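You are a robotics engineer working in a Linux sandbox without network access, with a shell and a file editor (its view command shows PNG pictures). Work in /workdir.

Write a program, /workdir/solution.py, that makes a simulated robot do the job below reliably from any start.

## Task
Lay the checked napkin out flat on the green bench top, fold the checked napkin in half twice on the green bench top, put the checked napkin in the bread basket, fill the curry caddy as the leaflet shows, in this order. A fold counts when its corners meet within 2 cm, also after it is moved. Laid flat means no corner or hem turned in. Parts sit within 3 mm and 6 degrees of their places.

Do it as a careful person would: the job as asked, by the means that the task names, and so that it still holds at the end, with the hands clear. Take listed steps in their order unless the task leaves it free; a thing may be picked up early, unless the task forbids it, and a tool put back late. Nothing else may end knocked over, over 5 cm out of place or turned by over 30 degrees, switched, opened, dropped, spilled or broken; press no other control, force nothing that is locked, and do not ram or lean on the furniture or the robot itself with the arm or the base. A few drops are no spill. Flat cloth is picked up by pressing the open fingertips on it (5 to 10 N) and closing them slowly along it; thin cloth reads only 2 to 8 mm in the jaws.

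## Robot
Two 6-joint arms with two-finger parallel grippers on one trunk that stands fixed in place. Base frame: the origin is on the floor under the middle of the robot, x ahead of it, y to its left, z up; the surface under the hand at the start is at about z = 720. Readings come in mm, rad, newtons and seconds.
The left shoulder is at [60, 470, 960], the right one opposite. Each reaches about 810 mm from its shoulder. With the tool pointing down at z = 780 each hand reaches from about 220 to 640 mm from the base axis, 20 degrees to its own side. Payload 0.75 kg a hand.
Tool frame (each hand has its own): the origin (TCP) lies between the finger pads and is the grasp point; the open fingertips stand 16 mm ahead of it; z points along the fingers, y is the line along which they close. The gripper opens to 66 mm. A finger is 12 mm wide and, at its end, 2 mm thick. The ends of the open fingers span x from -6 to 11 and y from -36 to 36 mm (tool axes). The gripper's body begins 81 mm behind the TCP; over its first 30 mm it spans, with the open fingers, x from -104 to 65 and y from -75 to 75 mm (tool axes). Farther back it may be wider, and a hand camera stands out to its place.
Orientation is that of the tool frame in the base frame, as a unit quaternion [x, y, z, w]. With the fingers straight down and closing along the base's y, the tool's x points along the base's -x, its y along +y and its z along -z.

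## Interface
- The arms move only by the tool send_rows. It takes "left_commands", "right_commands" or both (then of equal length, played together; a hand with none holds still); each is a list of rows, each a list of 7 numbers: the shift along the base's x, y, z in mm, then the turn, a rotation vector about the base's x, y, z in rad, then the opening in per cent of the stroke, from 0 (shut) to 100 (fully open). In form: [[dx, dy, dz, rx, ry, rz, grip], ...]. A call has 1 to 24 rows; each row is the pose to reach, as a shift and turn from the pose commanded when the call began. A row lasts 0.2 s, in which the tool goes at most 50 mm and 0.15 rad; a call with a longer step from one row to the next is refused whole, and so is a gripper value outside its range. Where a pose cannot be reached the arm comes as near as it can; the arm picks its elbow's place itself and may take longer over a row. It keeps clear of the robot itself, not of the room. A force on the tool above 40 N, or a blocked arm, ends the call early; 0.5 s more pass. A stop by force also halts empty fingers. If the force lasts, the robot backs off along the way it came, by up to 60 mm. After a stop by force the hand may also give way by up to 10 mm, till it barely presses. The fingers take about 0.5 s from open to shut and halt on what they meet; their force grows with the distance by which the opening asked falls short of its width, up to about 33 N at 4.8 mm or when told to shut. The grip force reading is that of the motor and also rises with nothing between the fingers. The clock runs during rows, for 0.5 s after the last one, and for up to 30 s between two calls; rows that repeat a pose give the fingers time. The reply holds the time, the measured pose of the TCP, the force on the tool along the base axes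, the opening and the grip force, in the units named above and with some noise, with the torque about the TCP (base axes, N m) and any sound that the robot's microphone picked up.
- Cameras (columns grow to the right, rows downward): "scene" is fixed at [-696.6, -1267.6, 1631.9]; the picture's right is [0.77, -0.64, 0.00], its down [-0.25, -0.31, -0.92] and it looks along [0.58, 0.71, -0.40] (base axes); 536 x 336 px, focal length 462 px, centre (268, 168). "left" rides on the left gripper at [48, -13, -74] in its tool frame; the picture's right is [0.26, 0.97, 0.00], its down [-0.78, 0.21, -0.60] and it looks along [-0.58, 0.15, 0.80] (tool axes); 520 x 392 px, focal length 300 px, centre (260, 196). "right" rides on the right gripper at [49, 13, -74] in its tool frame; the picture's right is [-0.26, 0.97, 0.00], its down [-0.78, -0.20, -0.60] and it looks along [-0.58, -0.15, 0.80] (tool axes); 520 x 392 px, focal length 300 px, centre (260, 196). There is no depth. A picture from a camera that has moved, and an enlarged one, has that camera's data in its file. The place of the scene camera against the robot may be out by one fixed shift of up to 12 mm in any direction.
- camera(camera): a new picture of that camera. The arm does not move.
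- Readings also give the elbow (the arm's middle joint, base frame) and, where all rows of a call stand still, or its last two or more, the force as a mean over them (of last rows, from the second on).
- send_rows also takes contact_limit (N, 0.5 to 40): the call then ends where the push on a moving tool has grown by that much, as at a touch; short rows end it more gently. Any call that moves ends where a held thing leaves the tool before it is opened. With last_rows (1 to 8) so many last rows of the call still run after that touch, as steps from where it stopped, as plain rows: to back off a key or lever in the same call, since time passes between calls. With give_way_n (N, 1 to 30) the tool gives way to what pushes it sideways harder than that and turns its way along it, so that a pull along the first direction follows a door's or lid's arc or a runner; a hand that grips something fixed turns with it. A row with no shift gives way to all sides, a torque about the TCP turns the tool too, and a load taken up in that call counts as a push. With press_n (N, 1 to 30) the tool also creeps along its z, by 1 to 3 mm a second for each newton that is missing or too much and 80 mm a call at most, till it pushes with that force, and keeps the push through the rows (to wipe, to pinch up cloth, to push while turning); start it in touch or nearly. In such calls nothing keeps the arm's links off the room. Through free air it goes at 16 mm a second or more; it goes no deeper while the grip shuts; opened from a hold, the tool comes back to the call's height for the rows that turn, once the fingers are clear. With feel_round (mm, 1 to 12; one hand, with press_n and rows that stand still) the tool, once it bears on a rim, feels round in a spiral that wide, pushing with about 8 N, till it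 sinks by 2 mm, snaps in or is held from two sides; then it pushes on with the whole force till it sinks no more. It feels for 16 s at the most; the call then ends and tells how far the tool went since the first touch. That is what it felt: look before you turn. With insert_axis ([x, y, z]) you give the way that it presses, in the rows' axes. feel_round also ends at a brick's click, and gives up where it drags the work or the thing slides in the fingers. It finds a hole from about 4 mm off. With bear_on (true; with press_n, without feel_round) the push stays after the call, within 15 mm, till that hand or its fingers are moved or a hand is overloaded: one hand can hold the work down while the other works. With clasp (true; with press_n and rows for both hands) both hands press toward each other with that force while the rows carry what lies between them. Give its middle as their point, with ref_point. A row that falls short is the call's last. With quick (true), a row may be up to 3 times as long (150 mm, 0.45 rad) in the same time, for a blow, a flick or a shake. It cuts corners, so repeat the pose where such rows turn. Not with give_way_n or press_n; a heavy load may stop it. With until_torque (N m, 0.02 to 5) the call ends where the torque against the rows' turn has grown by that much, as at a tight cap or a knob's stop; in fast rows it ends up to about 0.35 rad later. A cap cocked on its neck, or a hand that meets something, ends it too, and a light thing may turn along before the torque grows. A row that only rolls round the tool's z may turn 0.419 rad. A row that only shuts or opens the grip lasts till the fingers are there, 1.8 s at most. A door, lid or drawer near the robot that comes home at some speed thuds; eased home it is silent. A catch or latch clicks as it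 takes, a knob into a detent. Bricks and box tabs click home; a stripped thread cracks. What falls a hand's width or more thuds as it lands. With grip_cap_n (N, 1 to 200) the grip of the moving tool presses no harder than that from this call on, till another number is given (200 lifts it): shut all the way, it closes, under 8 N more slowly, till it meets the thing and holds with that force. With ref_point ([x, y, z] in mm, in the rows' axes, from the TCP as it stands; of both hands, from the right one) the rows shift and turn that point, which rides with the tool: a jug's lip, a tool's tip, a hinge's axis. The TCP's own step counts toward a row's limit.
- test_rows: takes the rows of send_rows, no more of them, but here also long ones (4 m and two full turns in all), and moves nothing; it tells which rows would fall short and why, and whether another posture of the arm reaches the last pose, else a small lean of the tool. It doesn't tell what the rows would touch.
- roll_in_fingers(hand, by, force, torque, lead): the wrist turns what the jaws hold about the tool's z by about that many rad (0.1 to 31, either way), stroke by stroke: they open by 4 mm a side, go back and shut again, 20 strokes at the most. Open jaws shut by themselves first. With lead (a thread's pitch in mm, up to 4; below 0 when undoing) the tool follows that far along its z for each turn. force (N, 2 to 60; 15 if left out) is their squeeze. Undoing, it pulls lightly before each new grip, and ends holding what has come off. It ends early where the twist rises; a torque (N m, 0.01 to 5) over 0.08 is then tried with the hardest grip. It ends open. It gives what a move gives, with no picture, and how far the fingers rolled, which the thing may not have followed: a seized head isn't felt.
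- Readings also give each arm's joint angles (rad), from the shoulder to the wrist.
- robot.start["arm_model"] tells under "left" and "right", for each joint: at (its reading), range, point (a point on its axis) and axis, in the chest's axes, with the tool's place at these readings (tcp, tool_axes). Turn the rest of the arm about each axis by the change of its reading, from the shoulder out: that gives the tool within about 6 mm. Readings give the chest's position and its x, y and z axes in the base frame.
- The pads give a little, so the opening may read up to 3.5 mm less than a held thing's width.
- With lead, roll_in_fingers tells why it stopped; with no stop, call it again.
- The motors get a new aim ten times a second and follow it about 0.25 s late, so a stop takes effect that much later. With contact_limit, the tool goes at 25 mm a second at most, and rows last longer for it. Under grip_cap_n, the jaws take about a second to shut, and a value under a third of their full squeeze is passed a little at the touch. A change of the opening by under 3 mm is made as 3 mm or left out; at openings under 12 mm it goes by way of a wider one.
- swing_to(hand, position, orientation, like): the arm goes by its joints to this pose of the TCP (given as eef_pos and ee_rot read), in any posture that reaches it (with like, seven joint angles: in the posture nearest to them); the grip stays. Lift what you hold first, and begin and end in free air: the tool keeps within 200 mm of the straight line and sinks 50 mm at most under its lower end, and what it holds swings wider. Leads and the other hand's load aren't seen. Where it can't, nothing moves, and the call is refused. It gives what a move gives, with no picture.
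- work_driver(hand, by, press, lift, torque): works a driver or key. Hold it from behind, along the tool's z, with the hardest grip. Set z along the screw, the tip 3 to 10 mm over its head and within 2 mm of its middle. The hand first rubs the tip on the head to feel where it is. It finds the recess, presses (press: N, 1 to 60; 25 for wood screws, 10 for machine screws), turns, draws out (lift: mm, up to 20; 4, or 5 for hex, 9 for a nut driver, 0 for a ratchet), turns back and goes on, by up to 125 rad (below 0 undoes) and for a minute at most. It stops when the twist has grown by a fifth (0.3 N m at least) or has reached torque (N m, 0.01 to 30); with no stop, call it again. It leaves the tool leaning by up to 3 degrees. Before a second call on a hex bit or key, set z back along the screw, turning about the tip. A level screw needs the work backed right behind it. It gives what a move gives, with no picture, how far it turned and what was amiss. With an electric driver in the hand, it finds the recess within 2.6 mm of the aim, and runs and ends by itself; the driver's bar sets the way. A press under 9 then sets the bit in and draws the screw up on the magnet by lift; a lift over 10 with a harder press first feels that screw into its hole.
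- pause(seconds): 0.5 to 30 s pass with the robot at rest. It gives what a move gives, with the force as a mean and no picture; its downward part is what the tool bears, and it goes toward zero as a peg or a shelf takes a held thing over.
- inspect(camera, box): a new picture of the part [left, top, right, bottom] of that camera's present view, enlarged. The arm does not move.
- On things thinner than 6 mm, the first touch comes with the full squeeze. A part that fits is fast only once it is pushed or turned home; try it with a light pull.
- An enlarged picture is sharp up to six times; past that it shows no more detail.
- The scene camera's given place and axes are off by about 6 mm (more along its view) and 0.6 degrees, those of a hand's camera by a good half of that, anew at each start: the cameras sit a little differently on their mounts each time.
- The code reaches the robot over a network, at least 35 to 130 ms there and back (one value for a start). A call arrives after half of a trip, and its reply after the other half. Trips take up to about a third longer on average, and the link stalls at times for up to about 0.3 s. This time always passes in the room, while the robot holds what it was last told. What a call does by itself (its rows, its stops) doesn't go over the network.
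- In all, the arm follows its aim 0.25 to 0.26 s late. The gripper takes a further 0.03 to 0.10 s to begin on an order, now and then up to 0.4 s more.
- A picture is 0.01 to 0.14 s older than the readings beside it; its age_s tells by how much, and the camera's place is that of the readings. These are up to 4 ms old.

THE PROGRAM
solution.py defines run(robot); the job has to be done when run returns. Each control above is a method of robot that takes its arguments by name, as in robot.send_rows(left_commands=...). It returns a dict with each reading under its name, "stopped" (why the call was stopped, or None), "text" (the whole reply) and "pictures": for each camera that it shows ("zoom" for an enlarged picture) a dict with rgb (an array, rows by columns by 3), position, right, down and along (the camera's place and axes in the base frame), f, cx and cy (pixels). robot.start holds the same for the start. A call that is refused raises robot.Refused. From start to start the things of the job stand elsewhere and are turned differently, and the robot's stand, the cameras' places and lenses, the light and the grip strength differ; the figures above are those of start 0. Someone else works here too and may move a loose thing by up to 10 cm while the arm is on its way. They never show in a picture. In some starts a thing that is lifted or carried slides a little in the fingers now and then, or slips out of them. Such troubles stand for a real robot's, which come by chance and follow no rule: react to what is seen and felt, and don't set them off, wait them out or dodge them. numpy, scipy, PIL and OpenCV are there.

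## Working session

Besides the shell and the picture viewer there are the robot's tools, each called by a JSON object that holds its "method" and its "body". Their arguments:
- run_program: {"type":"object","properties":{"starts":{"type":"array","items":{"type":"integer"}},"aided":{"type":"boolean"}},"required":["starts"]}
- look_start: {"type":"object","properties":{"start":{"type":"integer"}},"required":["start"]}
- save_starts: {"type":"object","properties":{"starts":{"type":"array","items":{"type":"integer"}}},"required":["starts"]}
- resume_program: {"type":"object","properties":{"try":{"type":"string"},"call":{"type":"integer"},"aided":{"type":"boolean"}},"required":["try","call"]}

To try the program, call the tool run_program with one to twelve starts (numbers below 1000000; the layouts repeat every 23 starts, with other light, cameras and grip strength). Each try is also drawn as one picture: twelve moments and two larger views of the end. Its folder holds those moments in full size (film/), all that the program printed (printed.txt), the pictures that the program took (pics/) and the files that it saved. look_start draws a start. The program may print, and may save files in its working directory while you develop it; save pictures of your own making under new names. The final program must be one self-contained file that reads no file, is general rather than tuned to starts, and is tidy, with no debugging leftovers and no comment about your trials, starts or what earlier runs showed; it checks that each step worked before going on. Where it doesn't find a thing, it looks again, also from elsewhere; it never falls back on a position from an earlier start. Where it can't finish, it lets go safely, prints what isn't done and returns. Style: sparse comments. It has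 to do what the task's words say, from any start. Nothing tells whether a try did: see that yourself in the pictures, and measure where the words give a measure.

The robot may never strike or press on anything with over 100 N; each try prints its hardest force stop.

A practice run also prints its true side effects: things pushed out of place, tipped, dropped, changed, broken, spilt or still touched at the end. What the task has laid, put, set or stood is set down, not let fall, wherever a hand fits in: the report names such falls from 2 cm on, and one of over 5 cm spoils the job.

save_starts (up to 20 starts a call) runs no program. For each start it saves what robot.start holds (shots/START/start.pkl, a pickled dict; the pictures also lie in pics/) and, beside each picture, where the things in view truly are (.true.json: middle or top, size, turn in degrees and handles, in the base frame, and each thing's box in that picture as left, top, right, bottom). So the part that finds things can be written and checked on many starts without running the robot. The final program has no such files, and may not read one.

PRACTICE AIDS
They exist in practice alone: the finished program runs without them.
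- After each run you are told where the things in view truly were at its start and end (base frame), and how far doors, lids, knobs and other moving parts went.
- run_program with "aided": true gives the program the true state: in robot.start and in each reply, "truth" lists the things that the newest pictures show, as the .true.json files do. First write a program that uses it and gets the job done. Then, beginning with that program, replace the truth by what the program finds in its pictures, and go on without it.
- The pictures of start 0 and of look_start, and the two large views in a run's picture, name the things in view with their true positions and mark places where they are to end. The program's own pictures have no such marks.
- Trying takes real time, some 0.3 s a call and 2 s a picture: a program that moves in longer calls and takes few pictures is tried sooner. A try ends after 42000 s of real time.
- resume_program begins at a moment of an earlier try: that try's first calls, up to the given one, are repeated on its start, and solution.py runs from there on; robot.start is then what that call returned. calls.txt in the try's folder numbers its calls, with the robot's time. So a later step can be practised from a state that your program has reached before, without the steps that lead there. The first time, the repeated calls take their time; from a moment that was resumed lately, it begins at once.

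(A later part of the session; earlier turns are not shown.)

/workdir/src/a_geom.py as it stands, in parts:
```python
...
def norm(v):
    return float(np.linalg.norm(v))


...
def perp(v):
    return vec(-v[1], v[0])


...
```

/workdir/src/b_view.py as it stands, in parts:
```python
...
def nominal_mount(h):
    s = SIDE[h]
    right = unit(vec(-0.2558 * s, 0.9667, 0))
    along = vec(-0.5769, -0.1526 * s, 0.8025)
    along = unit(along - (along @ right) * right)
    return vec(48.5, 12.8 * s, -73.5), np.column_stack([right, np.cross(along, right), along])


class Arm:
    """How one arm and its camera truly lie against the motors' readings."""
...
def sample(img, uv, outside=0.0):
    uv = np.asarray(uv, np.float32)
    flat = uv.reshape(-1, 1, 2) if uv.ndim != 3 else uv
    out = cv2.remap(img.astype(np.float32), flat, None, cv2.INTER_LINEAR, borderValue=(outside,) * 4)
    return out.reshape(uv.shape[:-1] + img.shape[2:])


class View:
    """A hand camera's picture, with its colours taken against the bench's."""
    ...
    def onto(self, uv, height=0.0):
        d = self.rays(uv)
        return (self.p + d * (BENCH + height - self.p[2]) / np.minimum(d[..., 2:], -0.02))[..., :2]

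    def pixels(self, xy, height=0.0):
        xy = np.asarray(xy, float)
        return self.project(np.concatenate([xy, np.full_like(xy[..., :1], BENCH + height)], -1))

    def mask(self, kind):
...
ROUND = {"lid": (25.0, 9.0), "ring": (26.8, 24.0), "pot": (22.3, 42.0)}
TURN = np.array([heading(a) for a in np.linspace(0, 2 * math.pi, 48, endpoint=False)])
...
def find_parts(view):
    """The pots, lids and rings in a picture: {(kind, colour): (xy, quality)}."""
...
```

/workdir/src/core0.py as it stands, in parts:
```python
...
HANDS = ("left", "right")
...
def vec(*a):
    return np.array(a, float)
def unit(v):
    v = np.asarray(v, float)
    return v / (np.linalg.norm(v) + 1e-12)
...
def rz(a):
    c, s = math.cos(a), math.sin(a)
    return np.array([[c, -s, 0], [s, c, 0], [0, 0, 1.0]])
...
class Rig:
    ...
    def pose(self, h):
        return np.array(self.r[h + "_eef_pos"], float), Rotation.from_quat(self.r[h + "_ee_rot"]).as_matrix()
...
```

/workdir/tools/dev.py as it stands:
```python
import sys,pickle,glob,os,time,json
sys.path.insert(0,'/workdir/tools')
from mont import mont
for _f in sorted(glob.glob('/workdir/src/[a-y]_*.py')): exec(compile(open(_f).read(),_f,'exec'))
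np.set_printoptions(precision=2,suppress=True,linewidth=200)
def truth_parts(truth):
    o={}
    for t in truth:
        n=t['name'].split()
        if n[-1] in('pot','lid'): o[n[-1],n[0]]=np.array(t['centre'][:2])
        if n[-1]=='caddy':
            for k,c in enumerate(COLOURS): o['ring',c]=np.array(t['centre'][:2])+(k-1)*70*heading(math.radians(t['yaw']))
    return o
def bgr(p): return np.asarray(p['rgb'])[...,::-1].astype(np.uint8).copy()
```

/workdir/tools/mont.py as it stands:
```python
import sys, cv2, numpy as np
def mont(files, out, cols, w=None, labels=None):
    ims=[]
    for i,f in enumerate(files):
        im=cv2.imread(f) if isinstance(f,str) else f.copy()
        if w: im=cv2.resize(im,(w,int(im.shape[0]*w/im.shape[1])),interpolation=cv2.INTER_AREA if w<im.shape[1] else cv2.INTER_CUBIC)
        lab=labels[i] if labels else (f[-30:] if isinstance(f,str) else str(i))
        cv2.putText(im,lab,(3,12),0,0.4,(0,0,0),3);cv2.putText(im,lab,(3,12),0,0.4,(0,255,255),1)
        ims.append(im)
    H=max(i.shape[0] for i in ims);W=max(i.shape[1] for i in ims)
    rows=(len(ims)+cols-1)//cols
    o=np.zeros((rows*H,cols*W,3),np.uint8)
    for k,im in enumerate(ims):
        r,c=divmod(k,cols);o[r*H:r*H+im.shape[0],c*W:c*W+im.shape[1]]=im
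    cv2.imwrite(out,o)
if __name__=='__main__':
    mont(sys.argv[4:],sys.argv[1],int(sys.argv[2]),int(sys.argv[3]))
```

{"method": "run_program", "body": {"starts": [0,1,2,3,4,5,6,7,8,9,10,11], "aided": true}}

```text
start 0: the program ran to its end; ended at 15 s after 24 calls; force stops 0; side effects: none; picture: runs/006_start0/film.png
truly, at the start (base frame, mm): checked napkin middle [293.0, 69.0, 738.0], its own corners [[197.0, 65.0, 731.0], [293.0, 20.0, 721.0], [413.0, 67.0, 728.0], [273.0, 223.0, 743.0]], 27% lying open; green bench top top [490.0, 63.0, 720.0], turned -90.0 degrees; roti basket top [432.0, -257.0, 724.0], turned -83.0 degrees; curry caddy middle [389.0, 420.0, 732.0], turned -93.0 degrees; yellow dhal pot middle [288.0, 315.0, 741.0], turned 100.0 degrees; green chutney pot middle [504.0, 396.0, 741.0], turned 67.0 degrees; green pot lid middle [288.0, 542.0, 732.0], turned -163.0 degrees; bread basket middle [432.0, -257.0, 737.0], turned -83.0 degrees; leaflet middle [673.0, 330.0, 853.0], turned -97.0 degrees
truly, at the end (base frame, mm): checked napkin middle [293.0, 69.0, 738.0], its own corners [[197.0, 65.0, 731.0], [293.0, 20.0, 721.0], [413.0, 67.0, 728.0], [273.0, 223.0, 743.0]], 27% lying open; green bench top top [490.0, 63.0, 720.0], turned -90.0 degrees; roti basket top [432.0, -257.0, 724.0], turned -83.0 degrees; curry caddy middle [389.0, 420.0, 732.0], turned -93.0 degrees; yellow dhal pot middle [288.0, 315.0, 741.0], turned 100.0 degrees; yellow pot lid middle [296.0, 229.0, 732.0], turned 45.0 degrees; green chutney pot middle [504.0, 396.0, 741.0], turned 67.0 degrees; bread basket middle [432.0, -257.0, 737.0], turned -83.0 degrees

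start 1: the program ran to its end; ended at 16 s after 24 calls; force stops 0; side effects: none; picture: runs/006_start1/film.png
truly, at the start (base frame, mm): checked napkin middle [491.0, 12.0, 736.0], its own corners [[390.0, 54.0, 721.0], [454.0, -44.0, 721.0], [602.0, -44.0, 721.0], [570.0, 167.0, 721.0]], 35% lying open; green bench top top [590.0, 63.0, 720.0], turned -90.0 degrees; roti basket top [425.0, -248.0, 724.0], turned -69.0 degrees; curry caddy middle [535.0, 383.0, 732.0], turned -82.0 degrees; yellow dhal pot middle [399.0, 363.0, 741.0], turned -122.0 degrees; yellow pot lid middle [291.0, 274.0, 732.0], turned 116.0 degrees; red curry pot middle [423.0, 189.0, 741.0], turned -35.0 degrees; red pot lid middle [280.0, 496.0, 732.0], turned 16.0 degrees; green chutney pot middle [371.0, 466.0, 741.0], turned -122.0 degrees; green pot lid middle [310.0, 367.0, 732.0], turned -85.0 degrees; bread basket middle [425.0, -248.0, 737.0], turned -69.0 degrees
truly, at the end (base frame, mm): checked napkin middle [491.0, 12.0, 736.0], its own corners [[390.0, 54.0, 721.0], [454.0, -44.0, 721.0], [602.0, -44.0, 721.0], [570.0, 167.0, 721.0]], 35% lying open; green bench top top [590.0, 63.0, 720.0], turned -90.0 degrees; roti basket top [425.0, -248.0, 724.0], turned -69.0 degrees; curry caddy middle [535.0, 383.0, 732.0], turned -82.0 degrees; yellow dhal pot middle [399.0, 363.0, 741.0], turned -122.0 degrees; yellow pot lid middle [291.0, 274.0, 732.0], turned 116.0 degrees; red curry pot middle [423.0, 189.0, 741.0], turned -35.0 degrees; red pot lid middle [280.0, 496.0, 732.0], turned 16.0 degrees; green chutney pot middle [371.0, 466.0, 741.0], turned -122.0 degrees; green pot lid middle [310.0, 367.0, 732.0], turned -85.0 degrees; bread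 basket middle [425.0, -248.0, 737.0], turned -69.0 degrees

start 2: the program ran to its end; ended at 15 s after 24 calls; force stops 0; side effects: none; picture: runs/006_start2/film.png
truly, at the start (base frame, mm): checked napkin middle [413.0, 53.0, 741.0], its own corners [[310.0, 75.0, 721.0], [386.0, 5.0, 720.0], [525.0, 5.0, 721.0], [408.0, 103.0, 734.0]], 21% lying open; green bench top top [540.0, 113.0, 720.0], turned -90.0 degrees; roti basket top [484.0, -252.0, 724.0], turned -122.0 degrees; curry caddy middle [513.0, 512.0, 732.0], turned -1.0 degrees; yellow dhal pot middle [266.0, 585.0, 741.0], turned 102.0 degrees; yellow pot lid middle [543.0, 352.0, 732.0], turned -40.0 degrees; red curry pot middle [372.0, 245.0, 741.0], turned -47.0 degrees; red pot lid middle [266.0, 352.0, 732.0], turned 79.0 degrees; green chutney pot middle [330.0, 497.0, 741.0], turned 140.0 degrees; green pot lid middle [243.0, 464.0, 732.0], turned -87.0 degrees; bread basket middle [484.0, -252.0, 737.0], turned -122.0 degrees
truly, at the end (base frame, mm): checked napkin middle [413.0, 53.0, 741.0], its own corners [[310.0, 75.0, 721.0], [386.0, 5.0, 720.0], [525.0, 5.0, 721.0], [408.0, 103.0, 734.0]], 21% lying open; green bench top top [540.0, 113.0, 720.0], turned -90.0 degrees; roti basket top [484.0, -252.0, 724.0], turned -122.0 degrees; curry caddy middle [513.0, 512.0, 732.0], turned -1.0 degrees; yellow pot lid middle [543.0, 352.0, 732.0], turned -40.0 degrees; red curry pot middle [372.0, 245.0, 741.0], turned -47.0 degrees; red pot lid middle [266.0, 352.0, 732.0], turned 79.0 degrees; green chutney pot middle [330.0, 497.0, 741.0], turned 140.0 degrees; green pot lid middle [243.0, 464.0, 732.0], turned -87.0 degrees; bread basket middle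 [484.0, -252.0, 737.0], turned -122.0 degrees

start 3: the program ran to its end; ended at 16 s after 24 calls; force stops 0; side effects: none; picture: runs/006_start3/film.png
truly, at the start (base frame, mm): checked napkin middle [385.0, 3.0, 742.0], its own corners [[296.0, 25.0, 723.0], [348.0, -69.0, 721.0], [495.0, -57.0, 721.0], [352.0, 89.0, 721.0]], 22% lying open; green bench top top [540.0, 63.0, 720.0], turned -90.0 degrees; roti basket top [477.0, -330.0, 724.0], turned -125.0 degrees; curry caddy middle [522.0, 393.0, 732.0], turned 159.0 degrees; yellow dhal pot middle [313.0, 364.0, 741.0], turned -73.0 degrees; yellow pot lid middle [245.0, 219.0, 732.0], turned 65.0 degrees; red curry pot middle [337.0, 211.0, 741.0], turned -99.0 degrees; red pot lid middle [245.0, 440.0, 732.0], turned 0.0 degrees; green chutney pot middle [433.0, 548.0, 741.0], turned -120.0 degrees; green pot lid middle [314.0, 539.0, 732.0], turned 134.0 degrees; leaflet middle [770.0, 332.0, 853.0], turned -90.0 degrees
truly, at the end (base frame, mm): checked napkin middle [385.0, 3.0, 742.0], its own corners [[296.0, 25.0, 723.0], [348.0, -69.0, 721.0], [495.0, -57.0, 721.0], [352.0, 89.0, 721.0]], 22% lying open; green bench top top [540.0, 63.0, 720.0], turned -90.0 degrees; roti basket top [477.0, -330.0, 724.0], turned -125.0 degrees; curry caddy middle [522.0, 393.0, 732.0], turned 159.0 degrees; yellow dhal pot middle [313.0, 364.0, 741.0], turned -73.0 degrees; yellow pot lid middle [245.0, 219.0, 732.0], turned 65.0 degrees; red curry pot middle [337.0, 211.0, 741.0], turned -99.0 degrees; red pot lid middle [245.0, 440.0, 732.0], turned 0.0 degrees; green chutney pot middle [433.0, 548.0, 741.0], turned -120.0 degrees; green pot lid middle [314.0, 539.0,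 732.0], turned 134.0 degrees; bread basket middle [477.0, -330.0, 737.0], turned -125.0 degrees

start 4: the program ran to its end; ended at 17 s after 24 calls; force stops 0; side effects: none; picture: runs/006_start4/film.png
truly, at the start (base frame, mm): checked napkin middle [442.0, 44.0, 740.0], its own corners [[331.0, 49.0, 721.0], [405.0, -35.0, 721.0], [536.0, -22.0, 721.0], [422.0, 104.0, 722.0]], 22% lying open; green bench top top [590.0, 63.0, 720.0], turned -90.0 degrees; roti basket top [416.0, -272.0, 724.0], turned -80.0 degrees; curry caddy middle [546.0, 392.0, 732.0], turned 112.0 degrees; yellow dhal pot middle [361.0, 393.0, 741.0], turned 100.0 degrees; yellow pot lid middle [291.0, 159.0, 732.0], turned -17.0 degrees; red curry pot middle [381.0, 294.0, 741.0], turned -109.0 degrees; red pot lid middle [379.0, 591.0, 732.0], turned -169.0 degrees; green chutney pot middle [367.0, 511.0, 741.0], turned 15.0 degrees; green pot lid middle [284.0, 303.0, 732.0], turned 18.0 degrees; bread basket middle [416.0, -272.0, 737.0], turned -80.0 degrees
truly, at the end (base frame, mm): checked napkin middle [442.0, 44.0, 740.0], its own corners [[331.0, 49.0, 721.0], [405.0, -35.0, 721.0], [536.0, -22.0, 721.0], [422.0, 104.0, 722.0]], 22% lying open; green bench top top [590.0, 63.0, 720.0], turned -90.0 degrees; roti basket top [416.0, -272.0, 724.0], turned -80.0 degrees; curry caddy middle [546.0, 392.0, 732.0], turned 112.0 degrees; yellow dhal pot middle [361.0, 393.0, 741.0], turned 100.0 degrees; yellow pot lid middle [291.0, 159.0, 732.0], turned -17.0 degrees; red curry pot middle [381.0, 294.0, 741.0], turned -109.0 degrees; red pot lid middle [379.0, 591.0, 732.0], turned -169.0 degrees; green chutney pot middle [367.0, 511.0, 741.0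], turned 15.0 degrees; green pot lid middle [284.0, 303.0, 732.0], turned 18.0 degrees; bread basket middle [416.0, -272.0, 737.0], turned -80.0 degrees

start 5: the program ran to its end; ended at 16 s after 24 calls; force stops 0; side effects: none; picture: runs/006_start5/film.png
truly, at the start (base frame, mm): checked napkin middle [328.0, 62.0, 741.0], its own corners [[236.0, 118.0, 721.0], [254.0, -22.0, 721.0], [392.0, -21.0, 721.0], [351.0, 187.0, 721.0]], 29% lying open; green bench top top [490.0, 63.0, 720.0], turned -90.0 degrees; roti basket top [413.0, -223.0, 724.0], turned -81.0 degrees; curry caddy middle [385.0, 378.0, 732.0], turned -90.0 degrees; yellow dhal pot middle [275.0, 240.0, 741.0], turned -90.0 degrees; yellow pot lid middle [217.0, 379.0, 732.0], turned -152.0 degrees; red curry pot middle [476.0, 339.0, 741.0], turned -140.0 degrees; red pot lid middle [254.0, 577.0, 732.0], turned 66.0 degrees; green chutney pot middle [354.0, 544.0, 741.0], turned 106.0 degrees; green pot lid middle [239.0, 472.0, 732.0], turned 26.0 degrees; bread basket middle [413.0, -223.0, 737.0], turned -81.0 degrees; leaflet middle [690.0, 278.0, 853.0], turned -90.0 degrees
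truly, at the end (base frame, mm): checked napkin middle [328.0, 62.0, 741.0], its own corners [[236.0, 118.0, 721.0], [254.0, -22.0, 721.0], [392.0, -21.0, 721.0], [351.0, 187.0, 721.0]], 29% lying open; green bench top top [490.0, 63.0, 720.0], turned -90.0 degrees; roti basket top [413.0, -223.0, 724.0], turned -81.0 degrees; curry caddy middle [385.0, 378.0, 732.0], turned -90.0 degrees; yellow dhal pot middle [275.0, 240.0, 741.0], turned -90.0 degrees; yellow pot lid middle [217.0, 379.0, 732.0], turned -152.0 degrees; red pot lid middle [254.0, 577.0, 732.0], turned 66.0 degrees; green chutney pot middle [354.0, 544.0, 741.0], turned 106.0 degrees; green pot lid middle [239.0, 472.0, 732.0], turned 26.0 degrees; bread basket middle [413.0, -223.0, 737.0], turned -81.0 degrees

start 6: the program ran to its end; ended at 18 s after 24 calls; force stops 0; side effects: none; picture: runs/006_start6/film.png
truly, at the start (base frame, mm): checked napkin middle [426.0, 68.0, 740.0], its own corners [[345.0, 138.0, 731.0], [345.0, 9.0, 721.0], [443.0, -32.0, 721.0], [492.0, 137.0, 751.0]], 28% lying open; roti basket top [441.0, -190.0, 724.0], turned -71.0 degrees; curry caddy middle [492.0, 439.0, 732.0], turned 102.0 degrees; yellow dhal pot middle [384.0, 479.0, 741.0], turned 71.0 degrees; yellow pot lid middle [308.0, 367.0, 732.0], turned 1.0 degrees; red curry pot middle [348.0, 224.0, 741.0], turned -92.0 degrees; red pot lid middle [268.0, 437.0, 732.0], turned -4.0 degrees; green chutney pot middle [382.0, 617.0, 741.0], turned 94.0 degrees; green pot lid middle [235.0, 537.0, 732.0], turned 2.0 degrees; bread basket middle [441.0, -190.0, 737.0], turned -71.0 degrees; leaflet middle [715.0, 391.0, 853.0], turned -96.0 degrees
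truly, at the end (base frame, mm): checked napkin middle [426.0, 68.0, 740.0], its own corners [[345.0, 138.0, 731.0], [345.0, 9.0, 721.0], [443.0, -32.0, 721.0], [492.0, 137.0, 751.0]], 28% lying open; green bench top top [540.0, 113.0, 720.0], turned -90.0 degrees; roti basket top [441.0, -190.0, 724.0], turned -71.0 degrees; curry caddy middle [492.0, 439.0, 732.0], turned 102.0 degrees; yellow dhal pot middle [384.0, 479.0, 741.0], turned 71.0 degrees; yellow pot lid middle [308.0, 367.0, 732.0], turned 1.0 degrees; red curry pot middle [348.0, 224.0, 741.0], turned -92.0 degrees; red pot lid middle [268.0, 437.0, 732.0], turned -4.0 degrees; green chutney pot middle [382.0, 617.0, 741.0], turned 94.0 degrees; green pot lid middle [235.0, 537.0, 732.0], turned 2.0 degrees; bread basket middle [441.0, -190.0, 737.0], turned -71.0 degrees

start 7: the program ran to its end; ended at 16 s after 24 calls; force stops 0; side effects: none; picture: runs/006_start7/film.png
truly, at the start (base frame, mm): checked napkin middle [382.0, 44.0, 746.0], its own corners [[304.0, 88.0, 721.0], [358.0, -7.0, 721.0], [472.0, 5.0, 721.0], [349.0, 89.0, 729.0]], 18% lying open; green bench top top [540.0, 63.0, 720.0], turned -90.0 degrees; roti basket top [369.0, -233.0, 724.0], turned -68.0 degrees; curry caddy middle [571.0, 270.0, 732.0], turned 78.0 degrees; yellow dhal pot middle [389.0, 407.0, 741.0], turned -100.0 degrees; yellow pot lid middle [293.0, 161.0, 732.0], turned -43.0 degrees; red curry pot middle [383.0, 233.0, 741.0], turned -50.0 degrees; red pot lid middle [243.0, 469.0, 732.0], turned -17.0 degrees; green chutney pot middle [322.0, 558.0, 741.0], turned -45.0 degrees; green pot lid middle [243.0, 301.0, 732.0], turned -52.0 degrees; bread basket middle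 [369.0, -233.0, 737.0], turned -68.0 degrees; leaflet middle [762.0, 353.0, 853.0], turned -87.0 degrees
truly, at the end (base frame, mm): checked napkin middle [382.0, 44.0, 746.0], its own corners [[304.0, 88.0, 721.0], [358.0, -7.0, 721.0], [472.0, 5.0, 721.0], [349.0, 89.0, 729.0]], 18% lying open; green bench top top [540.0, 63.0, 720.0], turned -90.0 degrees; roti basket top [369.0, -233.0, 724.0], turned -68.0 degrees; curry caddy middle [571.0, 270.0, 732.0], turned 78.0 degrees; yellow dhal pot middle [389.0, 407.0, 741.0], turned -100.0 degrees; yellow pot lid middle [293.0, 161.0, 732.0], turned -43.0 degrees; red curry pot middle [383.0, 233.0, 741.0], turned -50.0 degrees; red pot lid middle [243.0, 469.0, 732.0], turned -17.0 degrees; green chutney pot middle [322.0, 558.0, 741.0], turned -45.0 degrees; green pot lid middle [243.0, 301.0, 732.0], turned -52.0 degrees; bread basket middle [369.0, -233.0, 737.0], turned -68.0 degrees

start 8: the program ran to its end; ended at 18 s after 24 calls; force stops 0; side effects: none; picture: runs/006_start8/film.png
truly, at the start (base frame, mm): checked napkin middle [462.0, 57.0, 739.0], its own corners [[354.0, 78.0, 721.0], [396.0, -33.0, 725.0], [544.0, -14.0, 721.0], [531.0, 199.0, 721.0]], 28% lying open; green bench top top [590.0, 63.0, 720.0], turned -90.0 degrees; roti basket top [385.0, -232.0, 724.0], turned -89.0 degrees; curry caddy middle [571.0, 323.0, 732.0], turned 23.0 degrees; yellow dhal pot middle [394.0, 492.0, 741.0], turned 61.0 degrees; red curry pot middle [409.0, 266.0, 741.0], turned -93.0 degrees; red pot lid middle [306.0, 451.0, 732.0], turned 118.0 degrees; green chutney pot middle [590.0, 476.0, 741.0], turned -163.0 degrees; green pot lid middle [320.0, 309.0, 732.0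], turned 76.0 degrees; bread basket middle [385.0, -232.0, 737.0], turned -89.0 degrees
truly, at the end (base frame, mm): checked napkin middle [462.0, 57.0, 739.0], its own corners [[354.0, 78.0, 721.0], [396.0, -33.0, 725.0], [544.0, -14.0, 721.0], [531.0, 199.0, 721.0]], 28% lying open; green bench top top [590.0, 63.0, 720.0], turned -90.0 degrees; roti basket top [385.0, -232.0, 724.0], turned -89.0 degrees; curry caddy middle [571.0, 323.0, 732.0], turned 23.0 degrees; yellow dhal pot middle [394.0, 492.0, 741.0], turned 61.0 degrees; yellow pot lid middle [327.0, 208.0, 732.0], turned -109.0 degrees; red curry pot middle [409.0, 266.0, 741.0], turned -93.0 degrees; red pot lid middle [306.0, 451.0, 732.0], turned 118.0 degrees; green chutney pot middle [590.0, 476.0, 741.0], turned -163.0 degrees; green pot lid middle [320.0, 309.0, 732.0], turned 76.0 degrees; bread basket middle [385.0, -232.0, 737.0], turned -89.0 degrees

start 9: the program ran to its end; ended at 16 s after 24 calls; force stops 0; side effects: none; picture: runs/006_start9/film.png
truly, at the start (base frame, mm): checked napkin middle [428.0, 55.0, 740.0], its own corners [[346.0, 93.0, 721.0], [414.0, -16.0, 721.0], [519.0, 15.0, 721.0], [438.0, 212.0, 721.0]], 30% lying open; green bench top top [590.0, 63.0, 720.0], turned -90.0 degrees; roti basket top [529.0, -328.0, 724.0], turned -121.0 degrees; curry caddy middle [485.0, 378.0, 732.0], turned -90.0 degrees; yellow dhal pot middle [577.0, 269.0, 741.0], turned -45.0 degrees; yellow pot lid middle [379.0, 166.0, 732.0], turned -133.0 degrees; red curry pot middle [393.0, 257.0, 741.0], turned -94.0 degrees; red pot lid middle [309.0, 306.0, 732.0], turned -131.0 degrees; green chutney pot middle [381.0, 406.0, 741.0], turned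 83.0 degrees; green pot lid middle [342.0, 556.0, 732.0], turned 64.0 degrees; bread basket middle [529.0, -328.0, 737.0], turned -121.0 degrees
truly, at the end (base frame, mm): checked napkin middle [428.0, 55.0, 740.0], its own corners [[346.0, 93.0, 721.0], [414.0, -16.0, 721.0], [519.0, 15.0, 721.0], [438.0, 212.0, 721.0]], 30% lying open; green bench top top [590.0, 63.0, 720.0], turned -90.0 degrees; roti basket top [529.0, -328.0, 724.0], turned -121.0 degrees; curry caddy middle [485.0, 378.0, 732.0], turned -90.0 degrees; yellow dhal pot middle [577.0, 269.0, 741.0], turned -45.0 degrees; yellow pot lid middle [379.0, 166.0, 732.0], turned -133.0 degrees; red curry pot middle [393.0, 257.0, 741.0], turned -94.0 degrees; red pot lid middle [309.0, 306.0, 732.0], turned -131.0 degrees; green chutney pot middle [381.0, 406.0, 741.0], turned 83.0 degrees; green pot lid middle [342.0, 556.0, 732.0], turned 64.0 degrees; bread basket middle [529.0, -328.0, 737.0], turned -121.0 degrees

start 10: the program ran to its end; ended at 17 s after 24 calls; force stops 0; side effects: none; picture: runs/006_start10/film.png
truly, at the start (base frame, mm): checked napkin middle [444.0, 55.0, 739.0], its own corners [[378.0, 92.0, 725.0], [399.0, -36.0, 721.0], [522.0, -16.0, 721.0], [476.0, 213.0, 738.0]], 26% lying open; green bench top top [590.0, 63.0, 720.0], turned -90.0 degrees; roti basket top [521.0, -205.0, 724.0], turned -56.0 degrees; curry caddy middle [507.0, 327.0, 732.0], turned -92.0 degrees; yellow dhal pot middle [356.0, 362.0, 741.0], turned -79.0 degrees; yellow pot lid middle [280.0, 109.0, 732.0], turned 7.0 degrees; red curry pot middle [387.0, 446.0, 741.0], turned -147.0 degrees; red pot lid middle [385.0, 225.0, 732.0], turned 159.0 degrees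; green chutney pot middle [311.0, 576.0, 741.0], turned -25.0 degrees; green pot lid middle [485.0, 525.0, 732.0], turned -61.0 degrees; bread basket middle [521.0, -205.0, 737.0], turned -56.0 degrees
truly, at the end (base frame, mm): checked napkin middle [444.0, 55.0, 739.0], its own corners [[378.0, 92.0, 725.0], [399.0, -36.0, 721.0], [522.0, -16.0, 721.0], [476.0, 213.0, 738.0]], 26% lying open; green bench top top [590.0, 63.0, 720.0], turned -90.0 degrees; roti basket top [521.0, -205.0, 724.0], turned -56.0 degrees; curry caddy middle [507.0, 327.0, 732.0], turned -92.0 degrees; yellow dhal pot middle [356.0, 362.0, 741.0], turned -79.0 degrees; yellow pot lid middle [280.0, 109.0, 732.0], turned 7.0 degrees; red curry pot middle [387.0, 446.0, 741.0], turned -147.0 degrees; red pot lid middle [385.0, 225.0, 732.0], turned 159.0 degrees; green chutney pot middle [311.0, 576.0, 741.0], turned -25.0 degrees; green pot lid middle [485.0, 525.0, 732.0], turned -61.0 degrees; bread basket middle [521.0, -205.0, 737.0], turned -56.0 degrees

start 11: the program ran to its end; ended at 18 s after 24 calls; force stops 0; side effects: none; picture: runs/006_start11/film.png
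truly, at the start (base frame, mm): checked napkin middle [441.0, 77.0, 740.0], its own corners [[355.0, 129.0, 721.0], [367.0, 1.0, 723.0], [521.0, -20.0, 721.0], [516.0, 198.0, 721.0]], 27% lying open; green bench top top [540.0, 63.0, 720.0], turned -90.0 degrees; roti basket top [445.0, -289.0, 724.0], turned -78.0 degrees; curry caddy middle [565.0, 319.0, 732.0], turned 59.0 degrees; yellow dhal pot middle [393.0, 512.0, 741.0], turned 108.0 degrees; yellow pot lid middle [251.0, 254.0, 732.0], turned -99.0 degrees; red curry pot middle [362.0, 237.0, 741.0], turned -79.0 degrees; red pot lid middle [256.0, 578.0, 732.0], turned 130.0 degrees; green chutney pot middle [379.0, 373.0, 741.0], turned 36.0 degrees; green pot lid middle [240.0, 426.0, 732.0], turned -177.0 degrees; bread basket middle [445.0, -289.0, 737.0], turned -78.0 degrees
truly, at the end (base frame, mm): checked napkin middle [441.0, 77.0, 740.0], its own corners [[355.0, 129.0, 721.0], [367.0, 1.0, 723.0], [521.0, -20.0, 721.0], [516.0, 198.0, 721.0]], 27% lying open; green bench top top [540.0, 63.0, 720.0], turned -90.0 degrees; roti basket top [445.0, -289.0, 724.0], turned -78.0 degrees; curry caddy middle [565.0, 319.0, 732.0], turned 59.0 degrees; yellow dhal pot middle [393.0, 512.0, 741.0], turned 108.0 degrees; yellow pot lid middle [251.0, 254.0, 732.0], turned -99.0 degrees; red curry pot middle [362.0, 237.0, 741.0], turned -79.0 degrees; red pot lid middle [256.0, 578.0, 732.0], turned 130.0 degrees; green chutney pot middle [379.0, 373.0, 741.0], turned 36.0 degrees; green pot lid middle [240.0, 426.0, 732.0], turned -177.0 degrees; bread basket middle [445.0, -289.0, 737.0], turned -78.0 degrees
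```

```bash
cd /workdir; for d in runs/006*; do echo $d $(stat -c %y $d/printed.txt $d/log.pkl | cut -c12-19) $(tail -n1 $d/log.txt) $(grep -c reach $d/log.txt); done
```

```text
runs/006_start0 05:47:15 05:48:25 69.21427297592163 0
runs/006_start1 05:46:29 05:47:41 72.01198649406433 0
runs/006_start10 05:46:27 05:47:45 76.93715333938599 0
runs/006_start11 05:46:30 05:47:50 79.42069149017334 0
runs/006_start2 05:47:11 05:48:22 70.90562534332275 0
runs/006_start3 05:46:30 05:47:42 71.40009236335754 0
runs/006_start4 05:47:10 05:48:27 75.77434158325195 0
runs/006_start5 05:46:28 05:47:45 76.46438264846802 0
runs/006_start6 05:47:14 05:48:32 77.10975193977356 0
runs/006_start7 05:46:27 05:47:38 70.44285368919373 0
runs/006_start8 05:47:13 05:48:31 77.43239998817444 0
runs/006_start9 05:47:11 05:48:23 71.41196417808533 0
```

```bash
cd /workdir
cat >> src/b_view.py <<'E'


# ---------------------------------------------------------------- fingers and basket

def finger_marks(h, views):
    """Each open finger's tip and a point far back on its inner edge, in the left camera's pixels."""
    dark = (np.mean([v.dark for v in views], 0) > 0.6).astype(np.uint8)
    dark = dark if h == "left" else np.ascontiguousarray(dark[:, ::-1])
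    outline = np.vstack(cv2.findContours(dark, cv2.RETR_LIST, cv2.CHAIN_APPROX_NONE)[0])[:, 0].astype(float)

    def edge(a, b):
        a, d = vec(*a), unit(vec(*b) - a)
        length = norm(vec(*b) - a)
        along = (outline - a) @ d
        pts = outline[(along > 0) & (along < length) & (abs((outline - a) @ perp(d)) < 26)]
        if len(pts) < 40:
            return None
        for limit in (8, 3, 1.5):
            line = cv2.fitLine(pts.astype(np.float32), cv2.DIST_L1, 0, 0.01, 0.01).ravel().astype(float)
            pts = pts[abs((pts - line[2:]) @ perp(line[:2])) < limit]
        return line[2:], line[:2]

    marks = []
    for inner, top in ((((135, 165), (30, 370)), ((10, 118), (120, 110))),
                       (((358, 230), (385, 380)), ((395, 178), (505, 235)))):
        inner, top = edge(*inner), edge(*top)
        if inner is None or top is None:
            return None
        t = np.linalg.solve(np.column_stack([inner[1], -top[1]]), top[0] - inner[0])[0]
        marks += [inner[0] + t * inner[1], inner[0] + inner[1] * (370 - inner[0][1]) / inner[1][1]]
    return np.array(marks)


BASKET, BASKET_TOP, BASKET_ROUND = 225.0, 32.0, 22.0


def box_distance(xy, pose, half, corner=0.0):
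    """Signed distance of points from a rectangle with rounded corners at pose (x, y, yaw)."""
    d = abs((np.asarray(xy) - pose[:2]) @ rz(pose[2])[:2, :2]) - (np.asarray(half) - corner)
    return np.linalg.norm(np.maximum(d, 0), axis=-1) + np.minimum(d.max(-1), 0) - corner


def basket_edge(view):
    """Pixels where the wicker meets the bench."""
    wicker = (view.a > 0.22) & (view.a < 0.65) & (view.b < -0.12) & (view.b > -0.9)
    wicker = cv2.morphologyEx(wicker.astype(np.uint8), cv2.MORPH_OPEN, np.ones((3, 3), np.uint8))
    bench = cv2.blur(view.mask("bench").astype(np.float32), (9, 9))
    edge = []
    for outline in cv2.findContours(wicker, cv2.RETR_EXTERNAL, cv2.CHAIN_APPROX_NONE)[0]:
        uv = outline[:, 0].astype(float)
        xy = view.onto(uv, BASKET_TOP)
        mid = xy.mean(0)
        if cv2.contourArea(xy.astype(np.float32)) < 6000 or mid[1] > 50 or not 200 < mid[0] < 800:
            continue
        inside = (uv > 2).all(1) & (uv < vec(*wicker.shape[::-1]) - 3).all(1)
        steep = np.linalg.norm(xy - view.p[:2], axis=1) < 1.2 * (view.p[2] - BENCH)
        edge.append(uv[(sample(bench, uv) > 0.15) & (sample(view.free, uv) > 0.99) & inside & steep])
    return np.vstack(edge + [np.zeros((0, 2))])


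def fit_basket(xy):
    """The basket's pose from points of its rim, or None where they do not fix it."""
    if len(xy) < 30:
        return None
    fits = [least_squares(box_distance_of, [*(xy.mean(0) + shift), yaw], args=(xy,), loss="soft_l1", f_scale=3, max_nfev=25)
            for yaw in (0, 0.5, 1.05) for shift in (vec(0, 0), vec(60, -60), vec(-60, -60))]
    best = min(fits, key=lambda f: f.cost)
    firm = np.linalg.eigvalsh(best.jac[:, :2].T @ best.jac[:, :2])[0] > 4
    return best.x if firm and np.median(abs(best.fun)) < 8 else None


def box_distance_of(pose, xy):
    return box_distance(xy, pose, BASKET / 2, BASKET_ROUND)
E
cat > /tmp/t.py <<'E'
exec(open('/workdir/tools/dev.py').read())
M=[];ims=[]
for s in range(12):
  L=pickle.load(open(f'runs/006_start{s}/log.pkl','rb'))
  for h in HANDS:
    V=[View(Arm(h),p) for p in L if p['cam']==h and p['f']<301]
    m=finger_marks(h,V); M.append(m)
    if s==10:
      for v,p in zip(V,[p for p in L if p['cam']==h and p['f']<301]):
        im=bgr(p)
        for u in basket_edge(v): im[int(u[1]),int(u[0])]=(255,0,255)
        for (k,c),(xy,q,r) in find_parts(v).items():
            P=v.pixels(xy+TURN*r,ROUND[k][1]); cv2.polylines(im,[(P*16).astype(np.int32)],True,(255,255,0),1,cv2.LINE_AA,4)
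        ims.append(im)
M=np.array(M); print(M.mean(0),M.std(0),M[::2].mean(0)-M[1::2].mean(0))
p,r=nominal_mount('left')
for uv,y in zip(M.mean(0),(-33,-33,33,33)):
    d=r@np.r_[(uv-[260,196])/300.2,1]; print(p+d*(y-p[1])/d[1])
mont(ims,'view/a.png',5,400)
E
python3 /tmp/t.py
```

```text
[[172.7  106.1 ]
 [ 32.5  370.  ]
 [341.46 146.76]
 [384.56 370.  ]] [[ 6.11  5.05]
 [12.04  0.  ]
 [ 6.98  8.04]
 [10.35  0.  ]] [[-1.54 -2.27]
 [-5.77  0.  ]
 [-6.09 -6.23]
 [-4.2   0.  ]]
[  3.95 -33.    30.83]
[ -4.97 -33.   -53.49]
[ 2.83 33.   34.65]
[-14.16  33.   -42.42]
```

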